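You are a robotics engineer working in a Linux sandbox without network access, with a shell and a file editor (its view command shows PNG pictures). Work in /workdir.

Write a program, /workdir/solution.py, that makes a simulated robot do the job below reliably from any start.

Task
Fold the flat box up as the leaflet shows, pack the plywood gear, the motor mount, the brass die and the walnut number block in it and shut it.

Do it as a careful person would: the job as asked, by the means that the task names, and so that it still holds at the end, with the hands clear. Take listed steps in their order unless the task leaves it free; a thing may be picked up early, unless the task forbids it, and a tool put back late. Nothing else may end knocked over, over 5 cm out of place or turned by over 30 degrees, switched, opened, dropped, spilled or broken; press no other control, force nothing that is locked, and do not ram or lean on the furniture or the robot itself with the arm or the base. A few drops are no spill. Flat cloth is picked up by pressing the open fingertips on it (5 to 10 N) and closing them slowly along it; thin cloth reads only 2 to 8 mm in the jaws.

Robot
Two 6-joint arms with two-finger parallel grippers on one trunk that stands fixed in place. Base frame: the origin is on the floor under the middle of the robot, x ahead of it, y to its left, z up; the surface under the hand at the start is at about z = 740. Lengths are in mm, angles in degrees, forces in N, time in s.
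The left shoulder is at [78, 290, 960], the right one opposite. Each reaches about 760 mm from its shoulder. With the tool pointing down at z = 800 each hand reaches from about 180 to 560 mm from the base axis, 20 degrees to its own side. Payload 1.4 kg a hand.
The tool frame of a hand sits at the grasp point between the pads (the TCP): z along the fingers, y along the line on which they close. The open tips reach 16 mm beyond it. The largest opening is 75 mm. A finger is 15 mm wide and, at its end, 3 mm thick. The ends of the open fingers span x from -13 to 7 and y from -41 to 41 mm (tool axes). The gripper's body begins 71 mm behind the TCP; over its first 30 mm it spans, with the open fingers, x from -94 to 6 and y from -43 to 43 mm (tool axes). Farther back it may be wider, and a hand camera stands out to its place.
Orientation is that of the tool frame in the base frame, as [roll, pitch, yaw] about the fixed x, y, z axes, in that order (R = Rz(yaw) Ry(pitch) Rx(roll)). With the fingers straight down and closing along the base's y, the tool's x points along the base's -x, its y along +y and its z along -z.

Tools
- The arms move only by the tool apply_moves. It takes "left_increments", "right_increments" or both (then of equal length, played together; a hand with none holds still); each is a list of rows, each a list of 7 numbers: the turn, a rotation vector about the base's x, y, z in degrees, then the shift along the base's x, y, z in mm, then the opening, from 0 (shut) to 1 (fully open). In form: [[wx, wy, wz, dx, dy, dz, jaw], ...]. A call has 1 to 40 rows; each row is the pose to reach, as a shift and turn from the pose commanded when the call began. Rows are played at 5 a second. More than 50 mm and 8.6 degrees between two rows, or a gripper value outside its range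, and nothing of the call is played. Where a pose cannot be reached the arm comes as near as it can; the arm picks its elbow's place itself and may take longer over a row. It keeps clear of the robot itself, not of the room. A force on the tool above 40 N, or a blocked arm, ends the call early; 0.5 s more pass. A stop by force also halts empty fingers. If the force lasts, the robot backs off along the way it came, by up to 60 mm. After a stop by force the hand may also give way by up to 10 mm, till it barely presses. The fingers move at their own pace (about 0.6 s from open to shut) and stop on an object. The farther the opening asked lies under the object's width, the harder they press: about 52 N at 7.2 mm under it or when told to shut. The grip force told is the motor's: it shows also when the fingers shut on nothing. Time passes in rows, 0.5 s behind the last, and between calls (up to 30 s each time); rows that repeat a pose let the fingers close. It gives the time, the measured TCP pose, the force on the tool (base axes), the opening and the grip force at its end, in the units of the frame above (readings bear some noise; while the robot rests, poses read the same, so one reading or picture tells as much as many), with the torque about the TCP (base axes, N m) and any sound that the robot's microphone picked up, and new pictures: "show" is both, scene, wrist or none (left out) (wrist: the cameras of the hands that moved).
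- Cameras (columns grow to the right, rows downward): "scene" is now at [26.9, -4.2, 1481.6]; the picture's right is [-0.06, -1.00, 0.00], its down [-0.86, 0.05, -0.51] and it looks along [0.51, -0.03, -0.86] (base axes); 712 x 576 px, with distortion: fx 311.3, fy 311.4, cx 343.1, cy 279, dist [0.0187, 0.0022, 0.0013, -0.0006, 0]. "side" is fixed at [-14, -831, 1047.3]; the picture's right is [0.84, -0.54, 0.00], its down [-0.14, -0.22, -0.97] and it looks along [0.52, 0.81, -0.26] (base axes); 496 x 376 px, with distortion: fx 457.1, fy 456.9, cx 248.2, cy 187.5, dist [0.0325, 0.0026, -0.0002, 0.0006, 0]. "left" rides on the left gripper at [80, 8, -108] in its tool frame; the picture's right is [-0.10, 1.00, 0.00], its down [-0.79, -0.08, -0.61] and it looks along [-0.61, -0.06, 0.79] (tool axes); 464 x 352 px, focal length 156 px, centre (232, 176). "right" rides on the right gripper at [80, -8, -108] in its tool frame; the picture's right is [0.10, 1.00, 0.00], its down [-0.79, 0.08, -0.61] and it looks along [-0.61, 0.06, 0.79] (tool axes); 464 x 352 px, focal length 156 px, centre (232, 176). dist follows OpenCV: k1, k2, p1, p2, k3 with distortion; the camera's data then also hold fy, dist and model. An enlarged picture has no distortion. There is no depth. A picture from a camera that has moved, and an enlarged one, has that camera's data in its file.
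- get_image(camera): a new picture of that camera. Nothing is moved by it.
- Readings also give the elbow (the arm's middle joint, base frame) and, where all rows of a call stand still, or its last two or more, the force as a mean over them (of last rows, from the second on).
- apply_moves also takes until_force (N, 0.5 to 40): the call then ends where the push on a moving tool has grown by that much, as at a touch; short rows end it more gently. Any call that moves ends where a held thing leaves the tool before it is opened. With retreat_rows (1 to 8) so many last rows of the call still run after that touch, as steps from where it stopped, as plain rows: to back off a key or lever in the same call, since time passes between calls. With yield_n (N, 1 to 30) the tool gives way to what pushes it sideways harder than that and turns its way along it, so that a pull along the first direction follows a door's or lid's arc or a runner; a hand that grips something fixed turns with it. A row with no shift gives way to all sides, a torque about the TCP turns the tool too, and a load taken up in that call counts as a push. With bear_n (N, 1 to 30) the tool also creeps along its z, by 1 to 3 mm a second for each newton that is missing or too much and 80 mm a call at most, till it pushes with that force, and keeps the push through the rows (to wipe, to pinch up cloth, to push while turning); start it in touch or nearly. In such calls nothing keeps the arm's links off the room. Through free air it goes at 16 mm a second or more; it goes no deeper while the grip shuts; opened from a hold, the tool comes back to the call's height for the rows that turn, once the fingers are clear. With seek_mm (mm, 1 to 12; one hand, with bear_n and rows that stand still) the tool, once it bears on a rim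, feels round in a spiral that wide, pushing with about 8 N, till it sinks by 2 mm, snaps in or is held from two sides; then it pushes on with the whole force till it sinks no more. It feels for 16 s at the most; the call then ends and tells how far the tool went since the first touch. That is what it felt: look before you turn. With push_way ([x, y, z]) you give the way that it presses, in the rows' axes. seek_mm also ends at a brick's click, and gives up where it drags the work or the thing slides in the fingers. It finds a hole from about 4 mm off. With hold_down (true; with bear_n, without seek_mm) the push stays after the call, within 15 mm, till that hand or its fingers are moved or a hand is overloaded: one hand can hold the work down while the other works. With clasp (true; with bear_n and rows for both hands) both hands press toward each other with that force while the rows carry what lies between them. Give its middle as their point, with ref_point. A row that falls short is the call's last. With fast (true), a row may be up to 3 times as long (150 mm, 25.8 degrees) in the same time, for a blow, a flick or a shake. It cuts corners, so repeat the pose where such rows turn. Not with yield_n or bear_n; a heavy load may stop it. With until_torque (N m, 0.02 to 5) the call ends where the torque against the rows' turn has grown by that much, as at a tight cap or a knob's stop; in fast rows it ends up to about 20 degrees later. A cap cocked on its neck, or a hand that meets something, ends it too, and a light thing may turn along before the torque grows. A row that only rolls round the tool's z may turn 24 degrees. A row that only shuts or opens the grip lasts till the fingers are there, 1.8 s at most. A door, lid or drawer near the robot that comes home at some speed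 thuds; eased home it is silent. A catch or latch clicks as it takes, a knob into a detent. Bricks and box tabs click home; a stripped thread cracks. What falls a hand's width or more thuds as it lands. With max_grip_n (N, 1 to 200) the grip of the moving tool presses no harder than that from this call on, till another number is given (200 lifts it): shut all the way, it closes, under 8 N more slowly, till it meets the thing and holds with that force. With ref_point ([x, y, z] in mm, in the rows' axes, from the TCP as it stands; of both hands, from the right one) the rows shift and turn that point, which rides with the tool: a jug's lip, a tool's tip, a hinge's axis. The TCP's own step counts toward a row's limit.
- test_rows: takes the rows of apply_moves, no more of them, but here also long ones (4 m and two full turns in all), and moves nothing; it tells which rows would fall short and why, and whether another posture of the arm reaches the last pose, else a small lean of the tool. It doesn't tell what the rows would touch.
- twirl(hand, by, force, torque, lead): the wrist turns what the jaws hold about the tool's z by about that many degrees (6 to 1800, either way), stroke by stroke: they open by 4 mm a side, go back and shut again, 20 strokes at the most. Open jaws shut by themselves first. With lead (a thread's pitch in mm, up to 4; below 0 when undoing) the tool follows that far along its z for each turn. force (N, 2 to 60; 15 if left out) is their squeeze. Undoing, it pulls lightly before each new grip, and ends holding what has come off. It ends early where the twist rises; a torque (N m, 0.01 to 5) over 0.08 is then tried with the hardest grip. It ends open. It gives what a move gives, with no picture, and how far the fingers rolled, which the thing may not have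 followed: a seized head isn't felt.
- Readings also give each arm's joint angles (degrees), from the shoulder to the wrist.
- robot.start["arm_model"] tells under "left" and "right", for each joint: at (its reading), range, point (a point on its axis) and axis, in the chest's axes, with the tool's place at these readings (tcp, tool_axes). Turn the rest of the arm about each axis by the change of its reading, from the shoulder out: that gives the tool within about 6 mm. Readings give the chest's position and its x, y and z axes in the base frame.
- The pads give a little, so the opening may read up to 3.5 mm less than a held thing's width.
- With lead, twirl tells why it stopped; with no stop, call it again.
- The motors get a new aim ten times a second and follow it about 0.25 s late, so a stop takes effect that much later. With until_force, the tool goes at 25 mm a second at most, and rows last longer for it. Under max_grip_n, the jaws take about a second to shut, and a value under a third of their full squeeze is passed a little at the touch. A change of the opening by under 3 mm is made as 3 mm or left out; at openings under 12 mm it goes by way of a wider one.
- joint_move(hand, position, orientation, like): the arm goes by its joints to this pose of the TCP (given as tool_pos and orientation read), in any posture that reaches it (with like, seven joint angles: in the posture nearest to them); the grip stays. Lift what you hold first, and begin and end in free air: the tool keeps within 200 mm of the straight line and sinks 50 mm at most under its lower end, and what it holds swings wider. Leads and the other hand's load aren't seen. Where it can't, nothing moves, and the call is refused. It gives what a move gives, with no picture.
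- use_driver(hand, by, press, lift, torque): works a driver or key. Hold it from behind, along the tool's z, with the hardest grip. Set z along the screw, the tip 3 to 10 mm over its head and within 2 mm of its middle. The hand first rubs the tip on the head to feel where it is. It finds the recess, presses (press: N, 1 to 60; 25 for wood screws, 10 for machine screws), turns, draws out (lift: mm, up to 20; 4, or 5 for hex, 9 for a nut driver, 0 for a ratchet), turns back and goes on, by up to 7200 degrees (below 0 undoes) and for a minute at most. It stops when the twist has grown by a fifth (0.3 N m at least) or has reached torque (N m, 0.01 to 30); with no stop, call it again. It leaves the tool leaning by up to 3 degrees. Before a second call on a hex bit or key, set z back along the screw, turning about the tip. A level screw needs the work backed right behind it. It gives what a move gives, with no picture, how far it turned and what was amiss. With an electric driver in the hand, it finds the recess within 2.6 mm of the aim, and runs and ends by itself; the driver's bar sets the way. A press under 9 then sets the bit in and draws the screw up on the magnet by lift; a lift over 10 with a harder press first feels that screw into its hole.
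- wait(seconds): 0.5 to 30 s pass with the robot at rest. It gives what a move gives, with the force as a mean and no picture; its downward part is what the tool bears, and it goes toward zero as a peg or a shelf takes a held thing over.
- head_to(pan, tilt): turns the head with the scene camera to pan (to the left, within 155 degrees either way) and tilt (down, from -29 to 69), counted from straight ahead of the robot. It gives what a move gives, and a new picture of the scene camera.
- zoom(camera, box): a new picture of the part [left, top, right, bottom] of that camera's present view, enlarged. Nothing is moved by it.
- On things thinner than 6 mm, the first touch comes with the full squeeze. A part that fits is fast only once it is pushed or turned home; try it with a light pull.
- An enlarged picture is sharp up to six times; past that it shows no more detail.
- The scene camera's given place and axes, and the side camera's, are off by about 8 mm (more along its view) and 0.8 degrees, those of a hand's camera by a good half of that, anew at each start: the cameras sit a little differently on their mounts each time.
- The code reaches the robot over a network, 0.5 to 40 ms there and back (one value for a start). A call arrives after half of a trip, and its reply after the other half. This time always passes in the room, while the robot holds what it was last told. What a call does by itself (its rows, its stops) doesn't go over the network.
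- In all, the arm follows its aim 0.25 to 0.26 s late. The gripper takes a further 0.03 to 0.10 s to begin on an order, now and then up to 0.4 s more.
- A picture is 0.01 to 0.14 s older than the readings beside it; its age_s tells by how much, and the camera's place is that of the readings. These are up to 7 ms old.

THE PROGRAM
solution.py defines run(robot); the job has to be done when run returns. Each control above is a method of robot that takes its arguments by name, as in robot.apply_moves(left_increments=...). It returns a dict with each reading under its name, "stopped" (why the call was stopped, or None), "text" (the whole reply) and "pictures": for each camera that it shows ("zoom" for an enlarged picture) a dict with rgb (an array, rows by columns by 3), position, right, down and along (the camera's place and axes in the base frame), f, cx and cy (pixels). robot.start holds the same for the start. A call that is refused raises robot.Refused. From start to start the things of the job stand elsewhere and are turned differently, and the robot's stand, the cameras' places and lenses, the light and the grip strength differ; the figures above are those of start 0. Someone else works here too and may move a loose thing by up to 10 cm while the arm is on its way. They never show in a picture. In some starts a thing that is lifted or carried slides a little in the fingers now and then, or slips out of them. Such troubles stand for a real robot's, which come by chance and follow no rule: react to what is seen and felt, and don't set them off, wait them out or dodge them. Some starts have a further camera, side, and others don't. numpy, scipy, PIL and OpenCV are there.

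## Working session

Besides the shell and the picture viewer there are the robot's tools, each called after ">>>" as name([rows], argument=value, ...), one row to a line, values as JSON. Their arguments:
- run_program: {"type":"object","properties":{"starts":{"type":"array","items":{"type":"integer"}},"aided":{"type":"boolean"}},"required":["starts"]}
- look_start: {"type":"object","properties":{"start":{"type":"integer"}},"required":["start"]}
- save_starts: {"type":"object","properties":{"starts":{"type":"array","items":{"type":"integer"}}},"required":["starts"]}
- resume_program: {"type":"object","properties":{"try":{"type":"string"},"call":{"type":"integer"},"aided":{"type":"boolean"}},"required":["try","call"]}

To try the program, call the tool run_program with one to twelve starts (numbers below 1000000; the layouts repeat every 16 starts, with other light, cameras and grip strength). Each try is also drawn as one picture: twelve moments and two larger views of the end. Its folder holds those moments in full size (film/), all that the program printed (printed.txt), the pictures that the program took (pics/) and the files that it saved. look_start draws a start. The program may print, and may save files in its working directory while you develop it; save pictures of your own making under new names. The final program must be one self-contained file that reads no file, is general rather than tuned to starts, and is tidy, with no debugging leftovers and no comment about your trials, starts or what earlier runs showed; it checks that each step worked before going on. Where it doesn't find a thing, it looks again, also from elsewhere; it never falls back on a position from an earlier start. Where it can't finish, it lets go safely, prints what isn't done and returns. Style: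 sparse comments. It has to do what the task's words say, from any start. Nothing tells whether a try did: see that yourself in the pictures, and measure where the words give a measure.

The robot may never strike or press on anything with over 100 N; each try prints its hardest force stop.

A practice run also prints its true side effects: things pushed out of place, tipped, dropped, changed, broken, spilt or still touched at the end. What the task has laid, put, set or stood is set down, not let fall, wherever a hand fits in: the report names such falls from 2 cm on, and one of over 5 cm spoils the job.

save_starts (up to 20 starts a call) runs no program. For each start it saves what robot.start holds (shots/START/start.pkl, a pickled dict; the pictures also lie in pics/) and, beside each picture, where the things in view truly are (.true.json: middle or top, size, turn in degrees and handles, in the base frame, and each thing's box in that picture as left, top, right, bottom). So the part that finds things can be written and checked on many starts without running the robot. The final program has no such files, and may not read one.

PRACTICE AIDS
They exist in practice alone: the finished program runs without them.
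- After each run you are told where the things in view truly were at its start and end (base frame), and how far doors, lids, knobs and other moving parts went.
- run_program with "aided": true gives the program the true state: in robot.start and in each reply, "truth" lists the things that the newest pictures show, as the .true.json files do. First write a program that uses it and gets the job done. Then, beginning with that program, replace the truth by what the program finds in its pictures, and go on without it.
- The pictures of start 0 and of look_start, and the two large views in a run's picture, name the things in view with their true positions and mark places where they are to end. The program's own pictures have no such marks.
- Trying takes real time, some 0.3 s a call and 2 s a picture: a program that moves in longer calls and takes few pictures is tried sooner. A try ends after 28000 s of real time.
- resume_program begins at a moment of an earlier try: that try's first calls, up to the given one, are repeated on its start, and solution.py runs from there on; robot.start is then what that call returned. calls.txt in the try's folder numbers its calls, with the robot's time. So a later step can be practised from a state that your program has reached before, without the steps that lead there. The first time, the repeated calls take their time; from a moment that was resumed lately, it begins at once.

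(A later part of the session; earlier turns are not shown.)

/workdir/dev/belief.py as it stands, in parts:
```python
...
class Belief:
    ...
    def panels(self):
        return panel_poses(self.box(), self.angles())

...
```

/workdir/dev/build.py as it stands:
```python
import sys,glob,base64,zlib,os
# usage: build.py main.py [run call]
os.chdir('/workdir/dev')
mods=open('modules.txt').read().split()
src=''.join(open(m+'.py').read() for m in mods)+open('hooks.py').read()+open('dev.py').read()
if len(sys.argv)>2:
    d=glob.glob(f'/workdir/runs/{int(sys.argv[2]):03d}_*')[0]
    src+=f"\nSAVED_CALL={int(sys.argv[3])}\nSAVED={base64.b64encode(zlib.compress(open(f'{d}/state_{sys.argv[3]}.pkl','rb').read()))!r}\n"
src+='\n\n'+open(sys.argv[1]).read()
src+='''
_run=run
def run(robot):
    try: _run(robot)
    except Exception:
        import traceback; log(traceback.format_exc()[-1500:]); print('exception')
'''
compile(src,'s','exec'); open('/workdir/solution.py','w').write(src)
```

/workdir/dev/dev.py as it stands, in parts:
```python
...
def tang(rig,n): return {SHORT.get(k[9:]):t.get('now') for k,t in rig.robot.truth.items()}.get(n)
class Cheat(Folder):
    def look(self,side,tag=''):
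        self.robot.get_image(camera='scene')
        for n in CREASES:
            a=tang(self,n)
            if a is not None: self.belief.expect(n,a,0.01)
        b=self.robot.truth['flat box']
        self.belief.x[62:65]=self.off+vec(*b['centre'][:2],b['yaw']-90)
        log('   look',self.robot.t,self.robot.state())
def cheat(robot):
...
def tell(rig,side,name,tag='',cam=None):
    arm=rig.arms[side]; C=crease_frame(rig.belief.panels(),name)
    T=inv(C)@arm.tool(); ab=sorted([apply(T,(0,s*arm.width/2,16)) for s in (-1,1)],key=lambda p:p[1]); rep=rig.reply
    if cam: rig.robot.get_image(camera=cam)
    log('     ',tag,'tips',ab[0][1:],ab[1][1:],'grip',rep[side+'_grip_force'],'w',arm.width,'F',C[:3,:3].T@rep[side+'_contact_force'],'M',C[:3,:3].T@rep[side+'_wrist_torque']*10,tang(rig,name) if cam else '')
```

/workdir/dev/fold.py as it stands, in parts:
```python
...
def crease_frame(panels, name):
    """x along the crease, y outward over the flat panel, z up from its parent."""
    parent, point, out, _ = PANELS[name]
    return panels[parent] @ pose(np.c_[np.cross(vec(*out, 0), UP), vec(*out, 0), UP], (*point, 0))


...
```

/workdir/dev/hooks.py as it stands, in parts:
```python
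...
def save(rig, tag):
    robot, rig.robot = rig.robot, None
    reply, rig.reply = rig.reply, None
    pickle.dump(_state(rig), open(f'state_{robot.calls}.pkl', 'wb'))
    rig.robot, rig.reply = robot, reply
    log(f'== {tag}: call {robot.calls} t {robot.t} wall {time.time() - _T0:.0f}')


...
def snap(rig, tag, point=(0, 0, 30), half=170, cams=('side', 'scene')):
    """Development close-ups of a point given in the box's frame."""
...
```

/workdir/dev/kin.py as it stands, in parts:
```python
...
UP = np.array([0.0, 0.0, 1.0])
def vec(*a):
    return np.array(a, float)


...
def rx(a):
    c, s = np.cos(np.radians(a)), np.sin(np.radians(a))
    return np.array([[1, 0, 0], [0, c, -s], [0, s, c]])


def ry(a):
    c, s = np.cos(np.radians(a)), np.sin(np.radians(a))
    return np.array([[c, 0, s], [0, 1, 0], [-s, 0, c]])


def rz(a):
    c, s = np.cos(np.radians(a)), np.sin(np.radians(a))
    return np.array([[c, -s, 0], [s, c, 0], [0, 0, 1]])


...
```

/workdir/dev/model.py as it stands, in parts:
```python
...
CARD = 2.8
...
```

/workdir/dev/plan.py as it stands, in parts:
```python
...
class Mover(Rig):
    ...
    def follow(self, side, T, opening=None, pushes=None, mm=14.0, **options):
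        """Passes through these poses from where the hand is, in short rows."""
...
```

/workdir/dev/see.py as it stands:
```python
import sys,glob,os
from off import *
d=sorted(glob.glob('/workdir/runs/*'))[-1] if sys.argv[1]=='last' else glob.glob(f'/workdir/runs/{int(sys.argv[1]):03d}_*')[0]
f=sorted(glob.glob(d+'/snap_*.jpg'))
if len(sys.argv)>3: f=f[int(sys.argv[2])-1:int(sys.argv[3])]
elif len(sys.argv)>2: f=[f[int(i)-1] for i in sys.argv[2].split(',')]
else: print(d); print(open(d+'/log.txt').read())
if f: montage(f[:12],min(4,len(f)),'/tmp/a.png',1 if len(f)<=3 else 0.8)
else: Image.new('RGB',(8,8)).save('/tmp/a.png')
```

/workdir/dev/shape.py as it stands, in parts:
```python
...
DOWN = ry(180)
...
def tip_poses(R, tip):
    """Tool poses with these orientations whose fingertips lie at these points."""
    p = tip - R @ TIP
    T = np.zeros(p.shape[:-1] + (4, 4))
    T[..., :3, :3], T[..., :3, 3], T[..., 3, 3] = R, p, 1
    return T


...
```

```bash
cd /workdir/dev; cat >> dev.py <<'EOF'
def fork(C,along,flip,pin,tip,z=0,pitch=0):
    d=vec(*tip)-(pin,CARD/2); w=np.linalg.norm(d); roll=np.degrees(np.arctan2(d[1],d[0]))
    return C@tip_poses(rx(roll)@ry(pitch)@rz(flip)@DOWN,vec(along,pin,CARD/2+z+2.5*max(0,np.sin(np.radians(roll))))+rx(roll)@vec(0,w/2,0)),w
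EOF
cat > e7.py <<'EOF'
def run(robot):
    rig=cheat(robot); name='side-'; side='right'; arm=rig.arms[side]
    def over(end,hold):
        rig.look(side); a0=tang(rig,name); C=crease_frame(rig.belief.panels(),name)
        def tip(a,off=0): return (rx(a)@vec(0,np.interp(a,(50,90),(21,28)),-CARD/2-off))[1:]
        P=lambda a,z=0,off=0: fork(C,0,180,-57,tip(a,off),z)
        A=np.linspace(a0,end,int((end-a0)/9)+2)
        steps=[P(a0,45,3),P(a0,6,3),P(a0,0,3),P(a0,0,3)]+[P(a) for a in A]+[P(end)]
        T,W=zip(*steps); N=np.array([0,0,0,14]+[14]*(len(A)+1))
        rig.follow(side,np.array(T),np.minimum(W,75),-np.outer(N,UP)); tell(rig,side,name,f'end {end}',side)
        snap(rig,f'{end}',cams=(side,))
        if hold: rig.robot.wait(seconds=hold); tell(rig,side,name,f'held {hold}',side)
        back=np.linspace(end,max(end/2-10,a0),5)
        T,W=zip(*([P(a,0,2) for a in back]+[P(back[-1],0,4),P(back[-1],50,4)]))
        rig.follow(side,np.array(T),np.minimum(W,75),-np.outer([14]*5+[0,0],UP)); rig.look(side)
    over(100,30); rig.robot.wait(seconds=30); rig.look(side)
    over(135,0); over(160,0); over(178,0); over(178,10); rig.robot.wait(seconds=30); rig.look(side)
    save(rig,'over')
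EOF
python3 build.py e7.py 25 157
```

```text
(no output)
```

>>> resume_program(try="025_start14", call=157, aided=true)

```text
start 14: the program ran to its end; ended at 317 s after 38 calls; force stops 0; side effects: none; picture: runs/026_start14/film.png
truly, at the start (base frame, mm): flat box middle [325.0, -154.0, 741.0], turned 123.0 degrees; plywood gear middle [702.0, 155.0, 749.0], turned 101.0 degrees; flat box inside top [324.0, -155.0, 743.0], turned 123.0 degrees; motor mount middle [558.0, -33.0, 748.0], turned 109.0 degrees; brass die middle [504.0, 60.0, 748.0], turned 18.0 degrees; walnut number block middle [713.0, -9.0, 749.0], turned 27.0 degrees; flat box right side middle [264.0, -60.0, 741.0], turned to -0.0 degrees (shut 90.0, open 0.0); flat box back wall middle [236.0, -213.0, 741.0], turned to -0.0 degrees (shut 90.0, open 0.0); flat box front wall middle [415.0, -96.0, 741.0], turned to -0.0 degrees (shut 90.0, open 0.0); flat box right back ear middle [175.0, -119.0, 741.0], turned to 0.0 degrees (shut 90.0, open 0.0); flat box right front ear middle [354.0, -2.0, 741.0], turned to -0.0 degrees (shut 90.0, open 0.0); flat box left side middle [387.0, -248.0, 741.0], turned to 0.0 degrees (shut 90.0, open 0.0); flat box wall top middle [439.0, -80.0, 741.0], turned to -0.0 degrees (shut 90.0, open 0.0); flat box inner wall middle [463.0, -64.0, 741.0], turned to -0.0 degrees (shut 90.0, open 0.0); flat box left back ear middle [297.0, -306.0, 741.0], turned to 0.0 degrees (shut 90.0, open 0.0); flat box left front ear middle [477.0, -189.0, 741.0], turned to -0.0 degrees (shut 90.0, open 0.0)
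truly, at the end (base frame, mm): flat box middle [325.0, -153.0, 741.0], turned 123.0 degrees; plywood gear middle [702.0, 155.0, 749.0], turned 101.0 degrees; flat box inside top [324.0, -153.0, 743.0], turned 123.0 degrees; motor mount middle [558.0, -33.0, 748.0], turned 109.0 degrees; brass die middle [504.0, 60.0, 748.0], turned 18.0 degrees; walnut number block middle [713.0, -9.0, 749.0], turned 27.0 degrees; flat box left side middle [383.0, -242.0, 758.0], turned to 40.1 degrees (shut 90.0, open 0.0); flat box left front ear middle [473.0, -183.0, 758.0], turned to -0.0 degrees (shut 90.0, open 0.0); flat box left back ear middle [293.0, -299.0, 758.0], turned to 0.0 degrees (shut 90.0, open 0.0); flat box front wall middle [415.0, -94.0, 742.0], turned to 0.0 degrees (shut 90.0, open 0.0); flat box back wall middle [235.0, -211.0, 742.0], turned to 0.0 degrees (shut 90.0, open 0.0); flat box wall top middle [440.0, -79.0, 742.0], turned to -0.0 degrees (shut 90.0, open 0.0); flat box right side middle [264.0, -58.0, 742.0], turned to 0.2 degrees (shut 90.0, open 0.0); flat box inner wall middle [464.0, -63.0, 742.0], turned to -0.0 degrees (shut 90.0, open 0.0); flat box right front ear middle [355.0, 0.0, 742.0], turned to 0.2 degrees (shut 90.0, open 0.0); flat box right back ear middle [175.0, -116.0, 742.0], turned to 0.0 degrees (shut 90.0, open 0.0)
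truly, parts that move: flat box right side turns from 90 (shut) to 0 (open) degrees: -0 at the start, -0 to 0.2 on the way, 0.2 at the end; flat box back wall turns from 90 (shut) to 0 (open) degrees: -0 at the start, -0 to 0.3 on the way, 0 at the end; flat box front wall turns from 90 (shut) to 0 (open) degrees: -0 at the start, -0 to 0.4 on the way, 0 at the end; flat box right back ear turns from 90 (shut) to 0 (open) degrees: 0 at the start, 0 to 0 on the way, 0 at the end; flat box right front ear turns from 90 (shut) to 0 (open) degrees: -0 at the start, -0 to 0.3 on the way, 0.2 at the end; flat box left side turns from 90 (shut) to 0 (open) degrees: 0 at the start, 0 to 101.3 on the way, 40.1 at the end; flat box wall top turns from 90 (shut) to 0 (open) degrees: -0 at the start, -0 to -0 on the way, -0 at the end; flat box inner wall turns from 90 (shut) to 0 (open) degrees: -0 at the start, -0 to -0 on the way, -0 at the end
```

```bash
cd /workdir/dev; python3 see.py last | cut -c1-130
```

```text
/workdir/runs/026_start14
   look 174.9 box [317.0, -145.0, 741.0] 34.0 tilt 0 side-=53.1 front=0.2 back=0.1 front_ear+=0.2
      end 100 tips [-58.4   1.3] [-4.7 26.8] grip 0.2 w 59.5 F [ 0.8  1.9 13.5] M [-3.7  0.5  0.9] 40.8
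   [1] 100 right: box [318.0, -146.0, 741.0] 34.0 tilt 0 side-=40.8 front=0.2 side+=0.1 front_ear+=0.2
      held 30 tips [-58.4   1.3] [-4.7 26.8] grip 0.2 w 59.5 F [ 0.8  1.9 13.5] M [-3.7  0.5  0.9] 40.8
   look 212.1 box [318.0, -146.0, 741.0] 34.0 tilt 0 side-=40.8 front=0.2 side+=0.1 front_ear+=0.2
   look 242.6 box [318.0, -146.0, 741.0] 34.0 tilt 0 side-=40.8 front=0.2 side+=0.1 front_ear+=0.2
   look 242.6 box [318.0, -146.0, 741.0] 34.0 tilt 0 side-=40.8 front=0.2 side+=0.1 front_ear+=0.2
      end 135 tips [-54.3   1. ] [-17.1  20.1] grip 0.1 w 41.8 F [ 0.7  0.  13. ] M [-1.   0.3 -0.3] 40.7
   [2] 135 right: box [320.0, -148.0, 741.0] 34.0 tilt 0 side-=40.7 front=0.1 side+=0.1 front_ear+=0.2
   look 249.8 box [320.0, -148.0, 741.0] 34.0 tilt 0 side-=40.7 front=0.1 side+=0.1 front_ear+=0.2
   look 249.8 box [320.0, -148.0, 741.0] 34.0 tilt 0 side-=40.7 front=0.1 side+=0.1 front_ear+=0.2
      end 160 tips [-52.8   1.1] [-22.4  11.1] grip 0.1 w 32.0 F [-1.8  1.6  9.8] M [-0.3  0.3 -0.6] 40.6
   [3] 160 right: box [322.0, -150.0, 741.0] 33.0 tilt 0 side-=40.6 front=0.1 side+=0.1 front_ear+=0.2
   look 258.0 box [322.0, -150.0, 741.0] 33.0 tilt 0 side-=40.6 front=0.1 side+=0.1 front_ear+=0.2
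   look 258.0 box [322.0, -150.0, 741.0] 33.0 tilt 0 side-=40.6 front=0.1 side+=0.1 front_ear+=0.2
      end 178 tips [-52.5   0.1] [-23.9   1.5] grip 0.0 w 28.6 F [ 0.2  0.8 14.1] M [-1.   0.4 -1.4] 40.3
   [4] 178 right: box [324.0, -152.0, 741.0] 33.0 tilt 0 side-=40.3 front=0.1 side+=0.1 front_ear+=0.2
   look 267.1 box [324.0, -151.0, 741.0] 33.0 tilt 0 side-=40.3 front=0.1 side+=0.1 front_ear+=0.2
   look 267.1 box [324.0, -151.0, 741.0] 33.0 tilt 0 side-=40.3 front=0.1 side+=0.1 front_ear+=0.2
      end 178 tips [-51.4   0.1] [-22.8   1.4] grip 0.0 w 28.6 F [ 1.8  1.  14.9] M [-1.3  0.4 -1. ] 40.1
   [5] 178 right: box [326.0, -153.0, 741.0] 33.0 tilt 0 side-=40.1 front=0.1 side+=0.2 front_ear+=0.2
      held 10 tips [-51.4   0.1] [-22.8   1.4] grip 0.0 w 28.6 F [ 1.8  1.  14.9] M [-1.3  0.4 -1. ] 40.1
   look 286.6 box [325.0, -153.0, 741.0] 33.0 tilt 0 side-=40.1 side+=0.2 front_ear+=0.2
   look 317.2 box [325.0, -153.0, 741.0] 33.0 tilt 0 side-=40.1 side+=0.2 front_ear+=0.2
== over: call 195 t 317.2 wall 268
```

```bash
cd /workdir/dev; cat >> dev.py <<'EOF'
def fork_tip(L,pin,a,roll,off=0):
    e=vec(np.cos(np.radians(roll)),np.sin(np.radians(roll))); n=vec(-e[1],e[0])
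    pts=np.array([(rx(a)@vec(0,r,-CARD/2))[1:] for r in np.linspace(0,L,200)])-(pin,CARD/2)
    w=(pts@e)[pts@n>=-0.01].max()+off
    return vec(pin,CARD/2)+w*e
EOF
cat > e7.py <<'EOF'
def run(robot):
    rig=cheat(robot); name='side-'; side='right'; arm=rig.arms[side]
    def over(end,hold):
        rig.look(side); a0=tang(rig,name); C=crease_frame(rig.belief.panels(),name)
        pin=max(-54,50.5*np.cos(np.radians(a0))+5-75)
        def roll(a):
            d=(rx(max(a,100))@vec(0,31,-1.4))[1:]-(pin,1.4)
            return min(np.degrees(np.arctan2(d[1],d[0])),36)*np.clip((a-a0)/40,0,1)
        P=lambda a,z=0,off=0: fork(C,0,180,pin,fork_tip(50.5,pin,a,roll(a),off),z)
        A=np.linspace(a0,end,int((end-a0)/9)+2)
        steps=[P(a0,65,4),P(a0,6,4),P(a0,0,4),P(a0,0,4)]+[P(a) for a in A]+[P(end)]
        T,W=zip(*steps); N=np.array([0,0,0,14]+[14]*(len(A)+1))
        rig.follow(side,np.array(T),np.minimum(W,75),-np.outer(N,UP)); tell(rig,side,name,f'end {end} pin {pin:.0f} w {W[-1]:.0f}',side)
        snap(rig,f'{end}',cams=(side,))
        if hold: rig.robot.wait(seconds=hold); tell(rig,side,name,f'held {hold}',side)
        back=np.linspace(end,a0,5)
        T,W=zip(*([P(a,0,2) for a in back]+[P(back[-1],0,4),P(back[-1],65,4)]))
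        rig.follow(side,np.array(T),np.minimum(W,75),-np.outer([14]*5+[0,0],UP)); rig.look(side)
        save(rig,'over')
    over(100,0); over(100,30); over(135,0); over(160,0); over(175,0); over(175,20)
EOF
python3 build.py e7.py 25 157
```

```text
(no output)
```

>>> resume_program(try="025_start14", call=157, aided=true)

```text
start 14: the program ran to its end; ended at 286 s after 40 calls; force stops 0; side effects: none; picture: runs/027_start14/film.png
truly, at the start (base frame, mm): flat box middle [325.0, -154.0, 741.0], turned 123.0 degrees; plywood gear middle [702.0, 155.0, 749.0], turned 101.0 degrees; flat box inside top [324.0, -155.0, 743.0], turned 123.0 degrees; motor mount middle [558.0, -33.0, 748.0], turned 109.0 degrees; brass die middle [504.0, 60.0, 748.0], turned 18.0 degrees; walnut number block middle [713.0, -9.0, 749.0], turned 27.0 degrees; flat box right side middle [264.0, -60.0, 741.0], turned to -0.0 degrees (shut 90.0, open 0.0); flat box back wall middle [236.0, -213.0, 741.0], turned to -0.0 degrees (shut 90.0, open 0.0); flat box front wall middle [415.0, -96.0, 741.0], turned to -0.0 degrees (shut 90.0, open 0.0); flat box right back ear middle [175.0, -119.0, 741.0], turned to 0.0 degrees (shut 90.0, open 0.0); flat box right front ear middle [354.0, -2.0, 741.0], turned to -0.0 degrees (shut 90.0, open 0.0); flat box left side middle [387.0, -248.0, 741.0], turned to 0.0 degrees (shut 90.0, open 0.0); flat box wall top middle [439.0, -80.0, 741.0], turned to -0.0 degrees (shut 90.0, open 0.0); flat box inner wall middle [463.0, -64.0, 741.0], turned to -0.0 degrees (shut 90.0, open 0.0); flat box left back ear middle [297.0, -306.0, 741.0], turned to 0.0 degrees (shut 90.0, open 0.0); flat box left front ear middle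 [477.0, -189.0, 741.0], turned to -0.0 degrees (shut 90.0, open 0.0)
truly, at the end (base frame, mm): flat box middle [267.0, -91.0, 741.0], turned 131.0 degrees; plywood gear middle [702.0, 155.0, 749.0], turned 101.0 degrees; flat box inside top [265.0, -92.0, 743.0], turned 131.0 degrees; motor mount middle [558.0, -33.0, 748.0], turned 109.0 degrees; brass die middle [504.0, 60.0, 748.0], turned 18.0 degrees; walnut number block middle [713.0, -9.0, 749.0], turned 27.0 degrees; flat box left side middle [327.0, -162.0, 766.0], turned to 75.2 degrees (shut 90.0, open 0.0); flat box left front ear middle [409.0, -92.0, 766.0], turned to -1.2 degrees (shut 90.0, open 0.0); flat box left back ear middle [247.0, -232.0, 766.0], turned to -1.2 degrees (shut 90.0, open 0.0); flat box front wall middle [348.0, -21.0, 742.0], turned to 0.3 degrees (shut 90.0, open 0.0); flat box back wall middle [185.0, -161.0, 741.0], turned to -0.0 degrees (shut 90.0, open 0.0); flat box wall top middle [370.0, -2.0, 742.0], turned to -0.1 degrees (shut 90.0, open 0.0); flat box inner wall middle [391.0, 16.0, 742.0], turned to -0.0 degrees (shut 90.0, open 0.0); flat box right side middle [193.0, -6.0, 742.0], turned to 0.2 degrees (shut 90.0, open 0.0); flat box left lid wing middle [172.0, -307.0, 742.0], turned to 0.2 degrees (shut 90.0, open 0.0); flat box lid middle [108.0, -228.0, 741.0], turned to 0.0 degrees (shut 90.0, open 0.0)
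truly, parts that move: flat box right side turns from 90 (shut) to 0 (open) degrees: -0 at the start, -0 to 0.2 on the way, 0.2 at the end; flat box back wall turns from 90 (shut) to 0 (open) degrees: -0 at the start, -0 to 0.1 on the way, -0 at the end; flat box front wall turns from 90 (shut) to 0 (open) degrees: -0 at the start, -0 to 0.3 on the way, 0.3 at the end; flat box right back ear turns from 90 (shut) to 0 (open) degrees: 0 at the start, 0 to 0.3 on the way, 0.3 at the end; flat box right front ear turns from 90 (shut) to 0 (open) degrees: -0 at the start, -0 to 0.3 on the way, 0.3 at the end; flat box left side turns from 90 (shut) to 0 (open) degrees: 0 at the start, 0 to 120.1 on the way, 75.2 at the end; flat box wall top turns from 90 (shut) to 0 (open) degrees: -0 at the start, -0.1 to -0 on the way, -0.1 at the end; flat box inner wall turns from 90 (shut) to 0 (open) degrees: -0 at the start, -0 to -0 on the way, -0 at the end
```

```bash
cd /workdir/dev; python3 see.py last | cut -c1-140
```

```text
/workdir/runs/027_start14
   look 174.9 box [317.0, -145.0, 741.0] 34.0 tilt 0 side-=53.1 front=0.2 back=0.1 front_ear+=0.2
      end 100 pin -40 w 55 tips [-39.2   1.3] [ 5.1 33.3] grip 0.2 w 54.7 F [ 0.8  2.6 13.6] M [-3.6  0.3  0.6] 94.7
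   [1] 100 right: box [316.0, -143.0, 741.0] 34.0 tilt 0 side-=94.7 back=0.1 front=0.2 side+=0.1 back_ear+=0.1 front_ear+=0.2
   look 183.8 box [316.0, -143.0, 741.0] 34.0 tilt 0 side-=53.1 front=0.2 side+=0.1 front_ear+=0.2
== over: call 163 t 183.8 wall 18
   look 183.8 box [316.0, -143.0, 741.0] 34.0 tilt 0 side-=53.1 front=0.2 side+=0.1 front_ear+=0.2
      end 100 pin -40 w 55 tips [-40.5   1.3] [ 3.5 32.8] grip 0.1 w 54.1 F [ 1.1  1.5 14.4] M [-3.6  0.4  0.5] 98.1
   [2] 100 right: box [316.0, -143.0, 741.0] 34.0 tilt 0 side-=98.1 back=0.1 front=0.2 side+=0.1 back_ear+=0.1 front_ear+=0.2
      held 30 tips [-40.5   1.3] [ 3.5 32.8] grip 0.1 w 54.1 F [ 1.1  1.5 14.4] M [-3.6  0.4  0.5] 98.3
   look 222.8 box [316.0, -142.0, 741.0] 34.0 tilt 0 side-=55.1 front=0.2 side+=0.1 front_ear+=0.2
== over: call 171 t 222.8 wall 89
   look 222.8 box [316.0, -142.0, 741.0] 34.0 tilt 0 side-=55.1 front=0.2 side+=0.1 front_ear+=0.2
      end 135 pin -41 w 30 tips [-35.4   0.9] [-12.1  18.5] grip 0.0 w 29.2 F [-0.3  2.3 12.8] M [-1.8  0.5  0.6] 117.0
   [3] 135 right: box [311.0, -137.0, 741.0] 35.0 tilt 0 side-=117.0 back=0.1 front=0.2 side+=0.2 back_ear+=0.1 front_ear+=0.2
   look 231.9 box [310.0, -137.0, 741.0] 35.0 tilt 0 side-=59.6 front=0.2 side+=0.2 front_ear+=0.2
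== over: call 177 t 231.9 wall 108
   look 231.9 box [310.0, -137.0, 741.0] 35.0 tilt 0 side-=59.6 front=0.2 side+=0.2 front_ear+=0.2
      end 160 pin -44 w 19 tips [-35.7   2. ] [-20.7  12.7] grip 0.0 w 18.4 F [-2.2  1.7  8.2] M [ 0.8 -0.1 -0.7] 120.1
   [4] 160 right: box [299.0, -126.0, 741.0] 37.0 tilt 0 side-=120.1 back=0.1 front=0.3 side+=0.2 back_ear+=0.2 front_ear+=0.3
   look 242.2 box [297.0, -124.0, 741.0] 37.0 tilt 0 side-=66.4 front=0.3 top=-0.1 side+=0.2 wing-=0.2
== over: call 183 t 242.2 wall 128
   look 242.2 box [297.0, -124.0, 741.0] 37.0 tilt 0 side-=66.4 front=0.3 top=-0.1 side+=0.2 wing-=0.2
      end 175 pin -50 w 19 tips [-28.5   1.5] [-10.3   5.7] grip 2.7 w 18.7 F [-0.   2.9  8.3] M [ 1.2  0.8 -0.5] 104.2
   [5] 175 right: box [291.0, -118.0, 741.0] 38.0 tilt 0 side-=104.2 back_ear-=-1.3 front_ear-=-1.2 back=0.1 front=0.2 top=-0.1 side+=0.2 wi
   look 253.9 box [282.0, -107.0, 741.0] 39.0 tilt 0 side-=72.2 back_ear-=-1.3 front_ear-=-1.2 front=0.2 top=-0.1 side+=0.2 wing-=0.2
== over: call 189 t 253.9 wall 152
   look 253.9 box [282.0, -107.0, 741.0] 39.0 tilt 0 side-=72.2 back_ear-=-1.3 front_ear-=-1.2 front=0.2 top=-0.1 side+=0.2 wing-=0.2
      end 175 pin -54 w 23 tips [-33.8   1.6] [-11.2   6.1] grip 3.3 w 23.1 F [-2.3  3.2 10.2] M [ 1.2 -0.3 -0.5] 103.1
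   [6] 175 right: box [276.0, -100.0, 741.0] 40.0 tilt 0 side-=103.1 back_ear-=-1.2 front_ear-=-1.2 back=0.1 front=0.2 top=-0.1 side+=0.2 ba
      held 20 tips [-33.8   1.6] [-11.2   6.1] grip 3.3 w 23.1 F [-2.3  3.2 10.2] M [ 1.2 -0.3 -0.5] 102.6
   look 286.0 box [267.0, -91.0, 741.0] 41.0 tilt 0 side-=75.2 front_ear-=-1.2 back_ear-=-1.2 front=0.3 top=-0.1 side+=0.2 wing-=0.2
== over: call 197 t 286.0 wall 212
```

```bash
cd /workdir/dev; cat > ../solution.py <<'EOF'
import time
def run(robot):
    t=time.time()
    for i in range(6):
        robot.apply_moves(left_increments=[[0,0,0,0,0,k%2*5,1] for k in range(40)])
    print(round(t%10000),round(time.time()%10000))
EOF
```

```text
(no output)
```

>>> run_program(starts=[14,30,46,62], aided=true)

```text
start 14: the program ran to its end; ended at 51 s after 6 calls; force stops 0; side effects: none; picture: runs/028_start14/film.png
truly, at the start (base frame, mm): flat box middle [325.0, -154.0, 741.0], turned 123.0 degrees; plywood gear middle [702.0, 155.0, 749.0], turned 101.0 degrees; flat box inside top [324.0, -155.0, 743.0], turned 123.0 degrees; motor mount middle [558.0, -33.0, 748.0], turned 109.0 degrees; brass die middle [504.0, 60.0, 748.0], turned 18.0 degrees; walnut number block middle [713.0, -9.0, 749.0], turned 27.0 degrees; flat box right side middle [264.0, -60.0, 741.0], turned to -0.0 degrees (shut 90.0, open 0.0); flat box back wall middle [236.0, -213.0, 741.0], turned to -0.0 degrees (shut 90.0, open 0.0); flat box front wall middle [415.0, -96.0, 741.0], turned to -0.0 degrees (shut 90.0, open 0.0); flat box right back ear middle [175.0, -119.0, 741.0], turned to 0.0 degrees (shut 90.0, open 0.0); flat box right front ear middle [354.0, -2.0, 741.0], turned to -0.0 degrees (shut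 90.0, open 0.0); flat box left side middle [387.0, -248.0, 741.0], turned to 0.0 degrees (shut 90.0, open 0.0); flat box wall top middle [439.0, -80.0, 741.0], turned to -0.0 degrees (shut 90.0, open 0.0); flat box inner wall middle [463.0, -64.0, 741.0], turned to -0.0 degrees (shut 90.0, open 0.0); flat box left back ear middle [297.0, -306.0, 741.0], turned to 0.0 degrees (shut 90.0, open 0.0); flat box left front ear middle [477.0, -189.0, 741.0], turned to -0.0 degrees (shut 90.0, open 0.0)
truly, at the end (base frame, mm): flat box middle [325.0, -154.0, 741.0], turned 123.0 degrees; plywood gear middle [702.0, 155.0, 749.0], turned 101.0 degrees; flat box inside top [324.0, -155.0, 743.0], turned 123.0 degrees; motor mount middle [558.0, -33.0, 748.0], turned 109.0 degrees; brass die middle [504.0, 60.0, 748.0], turned 18.0 degrees; walnut number block middle [713.0, -9.0, 749.0], turned 27.0 degrees; flat box right side middle [264.0, -60.0, 741.0], turned to -0.0 degrees (shut 90.0, open 0.0); flat box back wall middle [236.0, -213.0, 741.0], turned to -0.0 degrees (shut 90.0, open 0.0); flat box front wall middle [415.0, -96.0, 741.0], turned to -0.0 degrees (shut 90.0, open 0.0); flat box right back ear middle [175.0, -119.0, 741.0], turned to 0.0 degrees (shut 90.0, open 0.0); flat box right front ear middle [354.0, -2.0, 741.0], turned to -0.0 degrees (shut 90.0, open 0.0); flat box left side middle [387.0, -248.0, 741.0], turned to 0.0 degrees (shut 90.0, open 0.0); flat box wall top middle [439.0, -80.0, 741.0], turned to -0.0 degrees (shut 90.0, open 0.0); flat box inner wall middle [463.0, -64.0, 741.0], turned to -0.0 degrees (shut 90.0, open 0.0); flat box left back ear middle [297.0, -306.0, 741.0], turned to 0.0 degrees (shut 90.0, open 0.0); flat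 box left front ear middle [477.0, -189.0, 741.0], turned to -0.0 degrees (shut 90.0, open 0.0)
truly, parts that move: flat box right side turns from 90 (shut) to 0 (open) degrees: -0 at the start, -0 to -0 on the way, -0 at the end; flat box back wall turns from 90 (shut) to 0 (open) degrees: -0 at the start, -0 to -0 on the way, -0 at the end; flat box front wall turns from 90 (shut) to 0 (open) degrees: -0 at the start, -0 to -0 on the way, -0 at the end; flat box right back ear turns from 90 (shut) to 0 (open) degrees: 0 at the start, 0 to 0 on the way, 0 at the end; flat box right front ear turns from 90 (shut) to 0 (open) degrees: -0 at the start, -0 to -0 on the way, -0 at the end; flat box left side turns from 90 (shut) to 0 (open) degrees: 0 at the start, 0 to 0 on the way, 0 at the end; flat box wall top turns from 90 (shut) to 0 (open) degrees: -0 at the start, -0 to -0 on the way, -0 at the end; flat box inner wall turns from 90 (shut) to 0 (open) degrees: -0 at the start, -0 to -0 on the way, -0 at the end
6339 6380

start 30: the program ran to its end; ended at 51 s after 6 calls; force stops 0; side effects: none; picture: runs/028_start30/film.png
truly, at the start (base frame, mm): flat box middle [325.0, -154.0, 741.0], turned 123.0 degrees; plywood gear middle [702.0, 155.0, 749.0], turned 101.0 degrees; flat box inside top [324.0, -155.0, 743.0], turned 123.0 degrees; motor mount middle [558.0, -33.0, 748.0], turned 109.0 degrees; brass die middle [504.0, 60.0, 748.0], turned 18.0 degrees; walnut number block middle [713.0, -9.0, 749.0], turned 27.0 degrees; flat box back wall middle [236.0, -213.0, 741.0], turned to -0.0 degrees (shut 90.0, open 0.0); flat box right side middle [264.0, -60.0, 741.0], turned to -0.0 degrees (shut 90.0, open 0.0);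 flat box right back ear middle [175.0, -119.0, 741.0], turned to 0.0 degrees (shut 90.0, open 0.0); flat box front wall middle [415.0, -96.0, 741.0], turned to -0.0 degrees (shut 90.0, open 0.0); flat box left side middle [387.0, -248.0, 741.0], turned to 0.0 degrees (shut 90.0, open 0.0); flat box left back ear middle [297.0, -306.0, 741.0], turned to 0.0 degrees (shut 90.0, open 0.0); flat box wall top middle [439.0, -80.0, 741.0], turned to -0.0 degrees (shut 90.0, open 0.0); flat box right front ear middle [354.0, -2.0, 741.0], turned to -0.0 degrees (shut 90.0, open 0.0); flat box left front ear middle [477.0, -189.0, 741.0], turned to -0.0 degrees (shut 90.0, open 0.0); flat box inner wall middle [463.0, -64.0, 741.0], turned to -0.0 degrees (shut 90.0, open 0.0)
truly, at the end (base frame, mm): flat box middle [325.0, -154.0, 741.0], turned 123.0 degrees; plywood gear middle [702.0, 155.0, 749.0], turned 101.0 degrees; flat box inside top [324.0, -155.0, 743.0], turned 123.0 degrees; motor mount middle [558.0, -33.0, 748.0], turned 109.0 degrees; brass die middle [504.0, 60.0, 748.0], turned 18.0 degrees; walnut number block middle [713.0, -9.0, 749.0], turned 27.0 degrees; flat box back wall middle [236.0, -213.0, 741.0], turned to -0.0 degrees (shut 90.0, open 0.0); flat box right side middle [264.0, -60.0, 741.0], turned to -0.0 degrees (shut 90.0, open 0.0); flat box right back ear middle [175.0, -119.0, 741.0], turned to 0.0 degrees (shut 90.0, open 0.0); flat box front wall middle [415.0, -96.0, 741.0], turned to -0.0 degrees (shut 90.0, open 0.0); flat box left side middle [387.0, -248.0, 741.0], turned to 0.0 degrees (shut 90.0, open 0.0); flat box left back ear middle [297.0, -306.0, 741.0], turned to 0.0 degrees (shut 90.0, open 0.0); flat box wall top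 middle [439.0, -80.0, 741.0], turned to -0.0 degrees (shut 90.0, open 0.0); flat box right front ear middle [354.0, -2.0, 741.0], turned to -0.0 degrees (shut 90.0, open 0.0); flat box left front ear middle [477.0, -189.0, 741.0], turned to -0.0 degrees (shut 90.0, open 0.0); flat box inner wall middle [463.0, -64.0, 741.0], turned to -0.0 degrees (shut 90.0, open 0.0)
truly, parts that move: flat box back wall turns from 90 (shut) to 0 (open) degrees: -0 at the start, -0 to -0 on the way, -0 at the end; flat box right side turns from 90 (shut) to 0 (open) degrees: -0 at the start, -0 to -0 on the way, -0 at the end; flat box right back ear turns from 90 (shut) to 0 (open) degrees: 0 at the start, 0 to 0 on the way, 0 at the end; flat box front wall turns from 90 (shut) to 0 (open) degrees: -0 at the start, -0 to -0 on the way, -0 at the end; flat box left side turns from 90 (shut) to 0 (open) degrees: 0 at the start, 0 to 0 on the way, 0 at the end; flat box left back ear turns from 90 (shut) to 0 (open) degrees: 0 at the start, 0 to 0 on the way, 0 at the end; flat box wall top turns from 90 (shut) to 0 (open) degrees: -0 at the start, -0 to -0 on the way, -0 at the end; flat box right front ear turns from 90 (shut) to 0 (open) degrees: -0 at the start, -0 to -0 on the way, -0 at the end
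6333 6382

start 46: the program ran to its end; ended at 51 s after 6 calls; force stops 0; side effects: none; picture: runs/028_start46/film.png
truly, at the start (base frame, mm): flat box middle [325.0, -154.0, 741.0], turned 123.0 degrees; plywood gear middle [702.0, 155.0, 749.0], turned 101.0 degrees; flat box inside top [324.0, -155.0, 743.0], turned 123.0 degrees; motor mount middle [558.0, -33.0, 748.0], turned 109.0 degrees; brass die middle [504.0, 60.0, 748.0], turned 18.0 degrees; walnut number block middle [713.0, -9.0, 749.0], turned 27.0 degrees; flat box right side middle [264.0, -60.0, 741.0], turned to -0.0 degrees (shut 90.0, open 0.0); flat box back wall middle [236.0, -213.0, 741.0], turned to -0.0 degrees (shut 90.0, open 0.0); flat box front wall middle [415.0, -96.0, 741.0], turned to -0.0 degrees (shut 90.0, open 0.0); flat box right back ear middle [175.0, -119.0, 741.0], turned to 0.0 degrees (shut 90.0, open 0.0); flat box right front ear middle [354.0, -2.0, 741.0], turned to -0.0 degrees (shut 90.0, open 0.0); flat box wall top middle [439.0, -80.0, 741.0], turned to -0.0 degrees (shut 90.0, open 0.0); flat box left side middle [387.0, -248.0, 741.0], turned to 0.0 degrees (shut 90.0, open 0.0); flat box inner wall middle [463.0, -64.0, 741.0], turned to -0.0 degrees (shut 90.0, open 0.0); flat box left back ear middle [297.0, -306.0, 741.0], turned to 0.0 degrees (shut 90.0, open 0.0); flat box left front ear middle [477.0, -189.0, 741.0], turned to -0.0 degrees (shut 90.0, open 0.0)
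truly, at the end (base frame, mm): flat box middle [325.0, -154.0, 741.0], turned 123.0 degrees; plywood gear middle [702.0, 155.0, 749.0], turned 101.0 degrees; flat box inside top [324.0, -155.0, 743.0], turned 123.0 degrees; motor mount middle [558.0, -33.0, 748.0], turned 109.0 degrees; brass die middle [504.0, 60.0, 748.0], turned 18.0 degrees; walnut number block middle [713.0, -9.0, 749.0], turned 27.0 degrees; flat box right side middle [264.0, -60.0, 741.0], turned to -0.0 degrees (shut 90.0, open 0.0); flat box back wall middle [236.0, -213.0, 741.0], turned to -0.0 degrees (shut 90.0, open 0.0); flat box front wall middle [415.0, -96.0, 741.0], turned to -0.0 degrees (shut 90.0, open 0.0); flat box right back ear middle [175.0, -119.0, 741.0], turned to 0.0 degrees (shut 90.0, open 0.0); flat box right front ear middle [354.0, -2.0, 741.0], turned to -0.0 degrees (shut 90.0, open 0.0); flat box wall top middle [439.0, -80.0, 741.0], turned to -0.0 degrees (shut 90.0, open 0.0); flat box left side middle [387.0, -248.0, 741.0], turned to 0.0 degrees (shut 90.0, open 0.0); flat box inner wall middle [463.0, -64.0, 741.0], turned to -0.0 degrees (shut 90.0, open 0.0); flat box left back ear middle [297.0, -306.0, 741.0], turned to 0.0 degrees (shut 90.0, open 0.0); flat box left front ear middle [477.0, -189.0, 741.0], turned to -0.0 degrees (shut 90.0, open 0.0)
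truly, parts that move: flat box right side turns from 90 (shut) to 0 (open) degrees: -0 at the start, -0 to -0 on the way, -0 at the end; flat box back wall turns from 90 (shut) to 0 (open) degrees: -0 at the start, -0 to -0 on the way, -0 at the end; flat box front wall turns from 90 (shut) to 0 (open) degrees: -0 at the start, -0 to -0 on the way, -0 at the end; flat box right back ear turns from 90 (shut) to 0 (open) degrees: 0 at the start, 0 to 0 on the way, 0 at the end; flat box right front ear turns from 90 (shut) to 0 (open) degrees: -0 at the start, -0 to -0 on the way, -0 at the end; flat box wall top turns from 90 (shut) to 0 (open) degrees: -0 at the start, -0 to -0 on the way, -0 at the end; flat box left side turns from 90 (shut) to 0 (open) degrees: 0 at the start, 0 to 0 on the way, 0 at the end; flat box inner wall turns from 90 (shut) to 0 (open) degrees: -0 at the start, -0 to -0 on the way, -0 at the end
6339 6380

start 62: the program ran to its end; ended at 51 s after 6 calls; force stops 0; side effects: none; picture: runs/028_start62/film.png
truly, at the start (base frame, mm): flat box middle [325.0, -154.0, 741.0], turned 123.0 degrees; plywood gear middle [702.0, 154.0, 749.0], turned 101.0 degrees; flat box inside top [324.0, -155.0, 743.0], turned 123.0 degrees; motor mount middle [558.0, -33.0, 748.0], turned 109.0 degrees; brass die middle [504.0, 60.0, 748.0], turned 18.0 degrees; walnut number block middle [713.0, -9.0, 749.0], turned 27.0 degrees; flat box left side middle [387.0, -248.0, 741.0], turned to 0.0 degrees (shut 90.0, open 0.0); flat box back wall middle [236.0, -213.0, 741.0], turned to -0.0 degrees (shut 90.0, open 0.0); flat box left back ear middle [297.0, -307.0, 741.0], turned to 0.0 degrees (shut 90.0, open 0.0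); flat box front wall middle [415.0, -96.0, 741.0], turned to -0.0 degrees (shut 90.0, open 0.0); flat box left front ear middle [477.0, -189.0, 741.0], turned to -0.0 degrees (shut 90.0, open 0.0); flat box right side middle [264.0, -60.0, 741.0], turned to -0.0 degrees (shut 90.0, open 0.0); flat box wall top middle [439.0, -80.0, 741.0], turned to -0.0 degrees (shut 90.0, open 0.0); flat box right back ear middle [175.0, -119.0, 741.0], turned to 0.0 degrees (shut 90.0, open 0.0); flat box lid middle [150.0, -269.0, 741.0], turned to -0.0 degrees (shut 90.0, open 0.0); flat box left lid wing middle [203.0, -356.0, 741.0], turned to 0.0 degrees (shut 90.0, open 0.0)
truly, at the end (base frame, mm): flat box middle [325.0, -154.0, 741.0], turned 123.0 degrees; plywood gear middle [702.0, 154.0, 749.0], turned 101.0 degrees; flat box inside top [324.0, -155.0, 743.0], turned 123.0 degrees; motor mount middle [558.0, -33.0, 748.0], turned 109.0 degrees; brass die middle [504.0, 60.0, 748.0], turned 18.0 degrees; walnut number block middle [713.0, -9.0, 749.0], turned 27.0 degrees; flat box left side middle [387.0, -248.0, 741.0], turned to 0.0 degrees (shut 90.0, open 0.0); flat box back wall middle [236.0, -213.0, 741.0], turned to -0.0 degrees (shut 90.0, open 0.0); flat box left back ear middle [297.0, -307.0, 741.0], turned to 0.0 degrees (shut 90.0, open 0.0); flat box front wall middle [415.0, -96.0, 741.0], turned to -0.0 degrees (shut 90.0, open 0.0); flat box left front ear middle [477.0, -189.0, 741.0], turned to -0.0 degrees (shut 90.0, open 0.0); flat box right side middle [264.0, -60.0, 741.0], turned to -0.0 degrees (shut 90.0, open 0.0); flat box wall top middle [439.0, -80.0, 741.0], turned to -0.0 degrees (shut 90.0, open 0.0); flat box right back ear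 middle [175.0, -119.0, 741.0], turned to 0.0 degrees (shut 90.0, open 0.0); flat box lid middle [150.0, -269.0, 741.0], turned to -0.0 degrees (shut 90.0, open 0.0); flat box left lid wing middle [203.0, -356.0, 741.0], turned to 0.0 degrees (shut 90.0, open 0.0)
truly, parts that move: flat box left side turns from 90 (shut) to 0 (open) degrees: 0 at the start, 0 to 0 on the way, 0 at the end; flat box back wall turns from 90 (shut) to 0 (open) degrees: -0 at the start, -0 to -0 on the way, -0 at the end; flat box left back ear turns from 90 (shut) to 0 (open) degrees: 0 at the start, 0 to 0 on the way, 0 at the end; flat box front wall turns from 90 (shut) to 0 (open) degrees: -0 at the start, -0 to -0 on the way, -0 at the end; flat box left front ear turns from 90 (shut) to 0 (open) degrees: -0 at the start, -0 to -0 on the way, -0 at the end; flat box right side turns from 90 (shut) to 0 (open) degrees: -0 at the start, -0 to -0 on the way, -0 at the end; flat box wall top turns from 90 (shut) to 0 (open) degrees: -0 at the start, -0 to -0 on the way, -0 at the end; flat box right back ear turns from 90 (shut) to 0 (open) degrees: 0 at the start, 0 to 0 on the way, 0 at the end
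6339 6385
```

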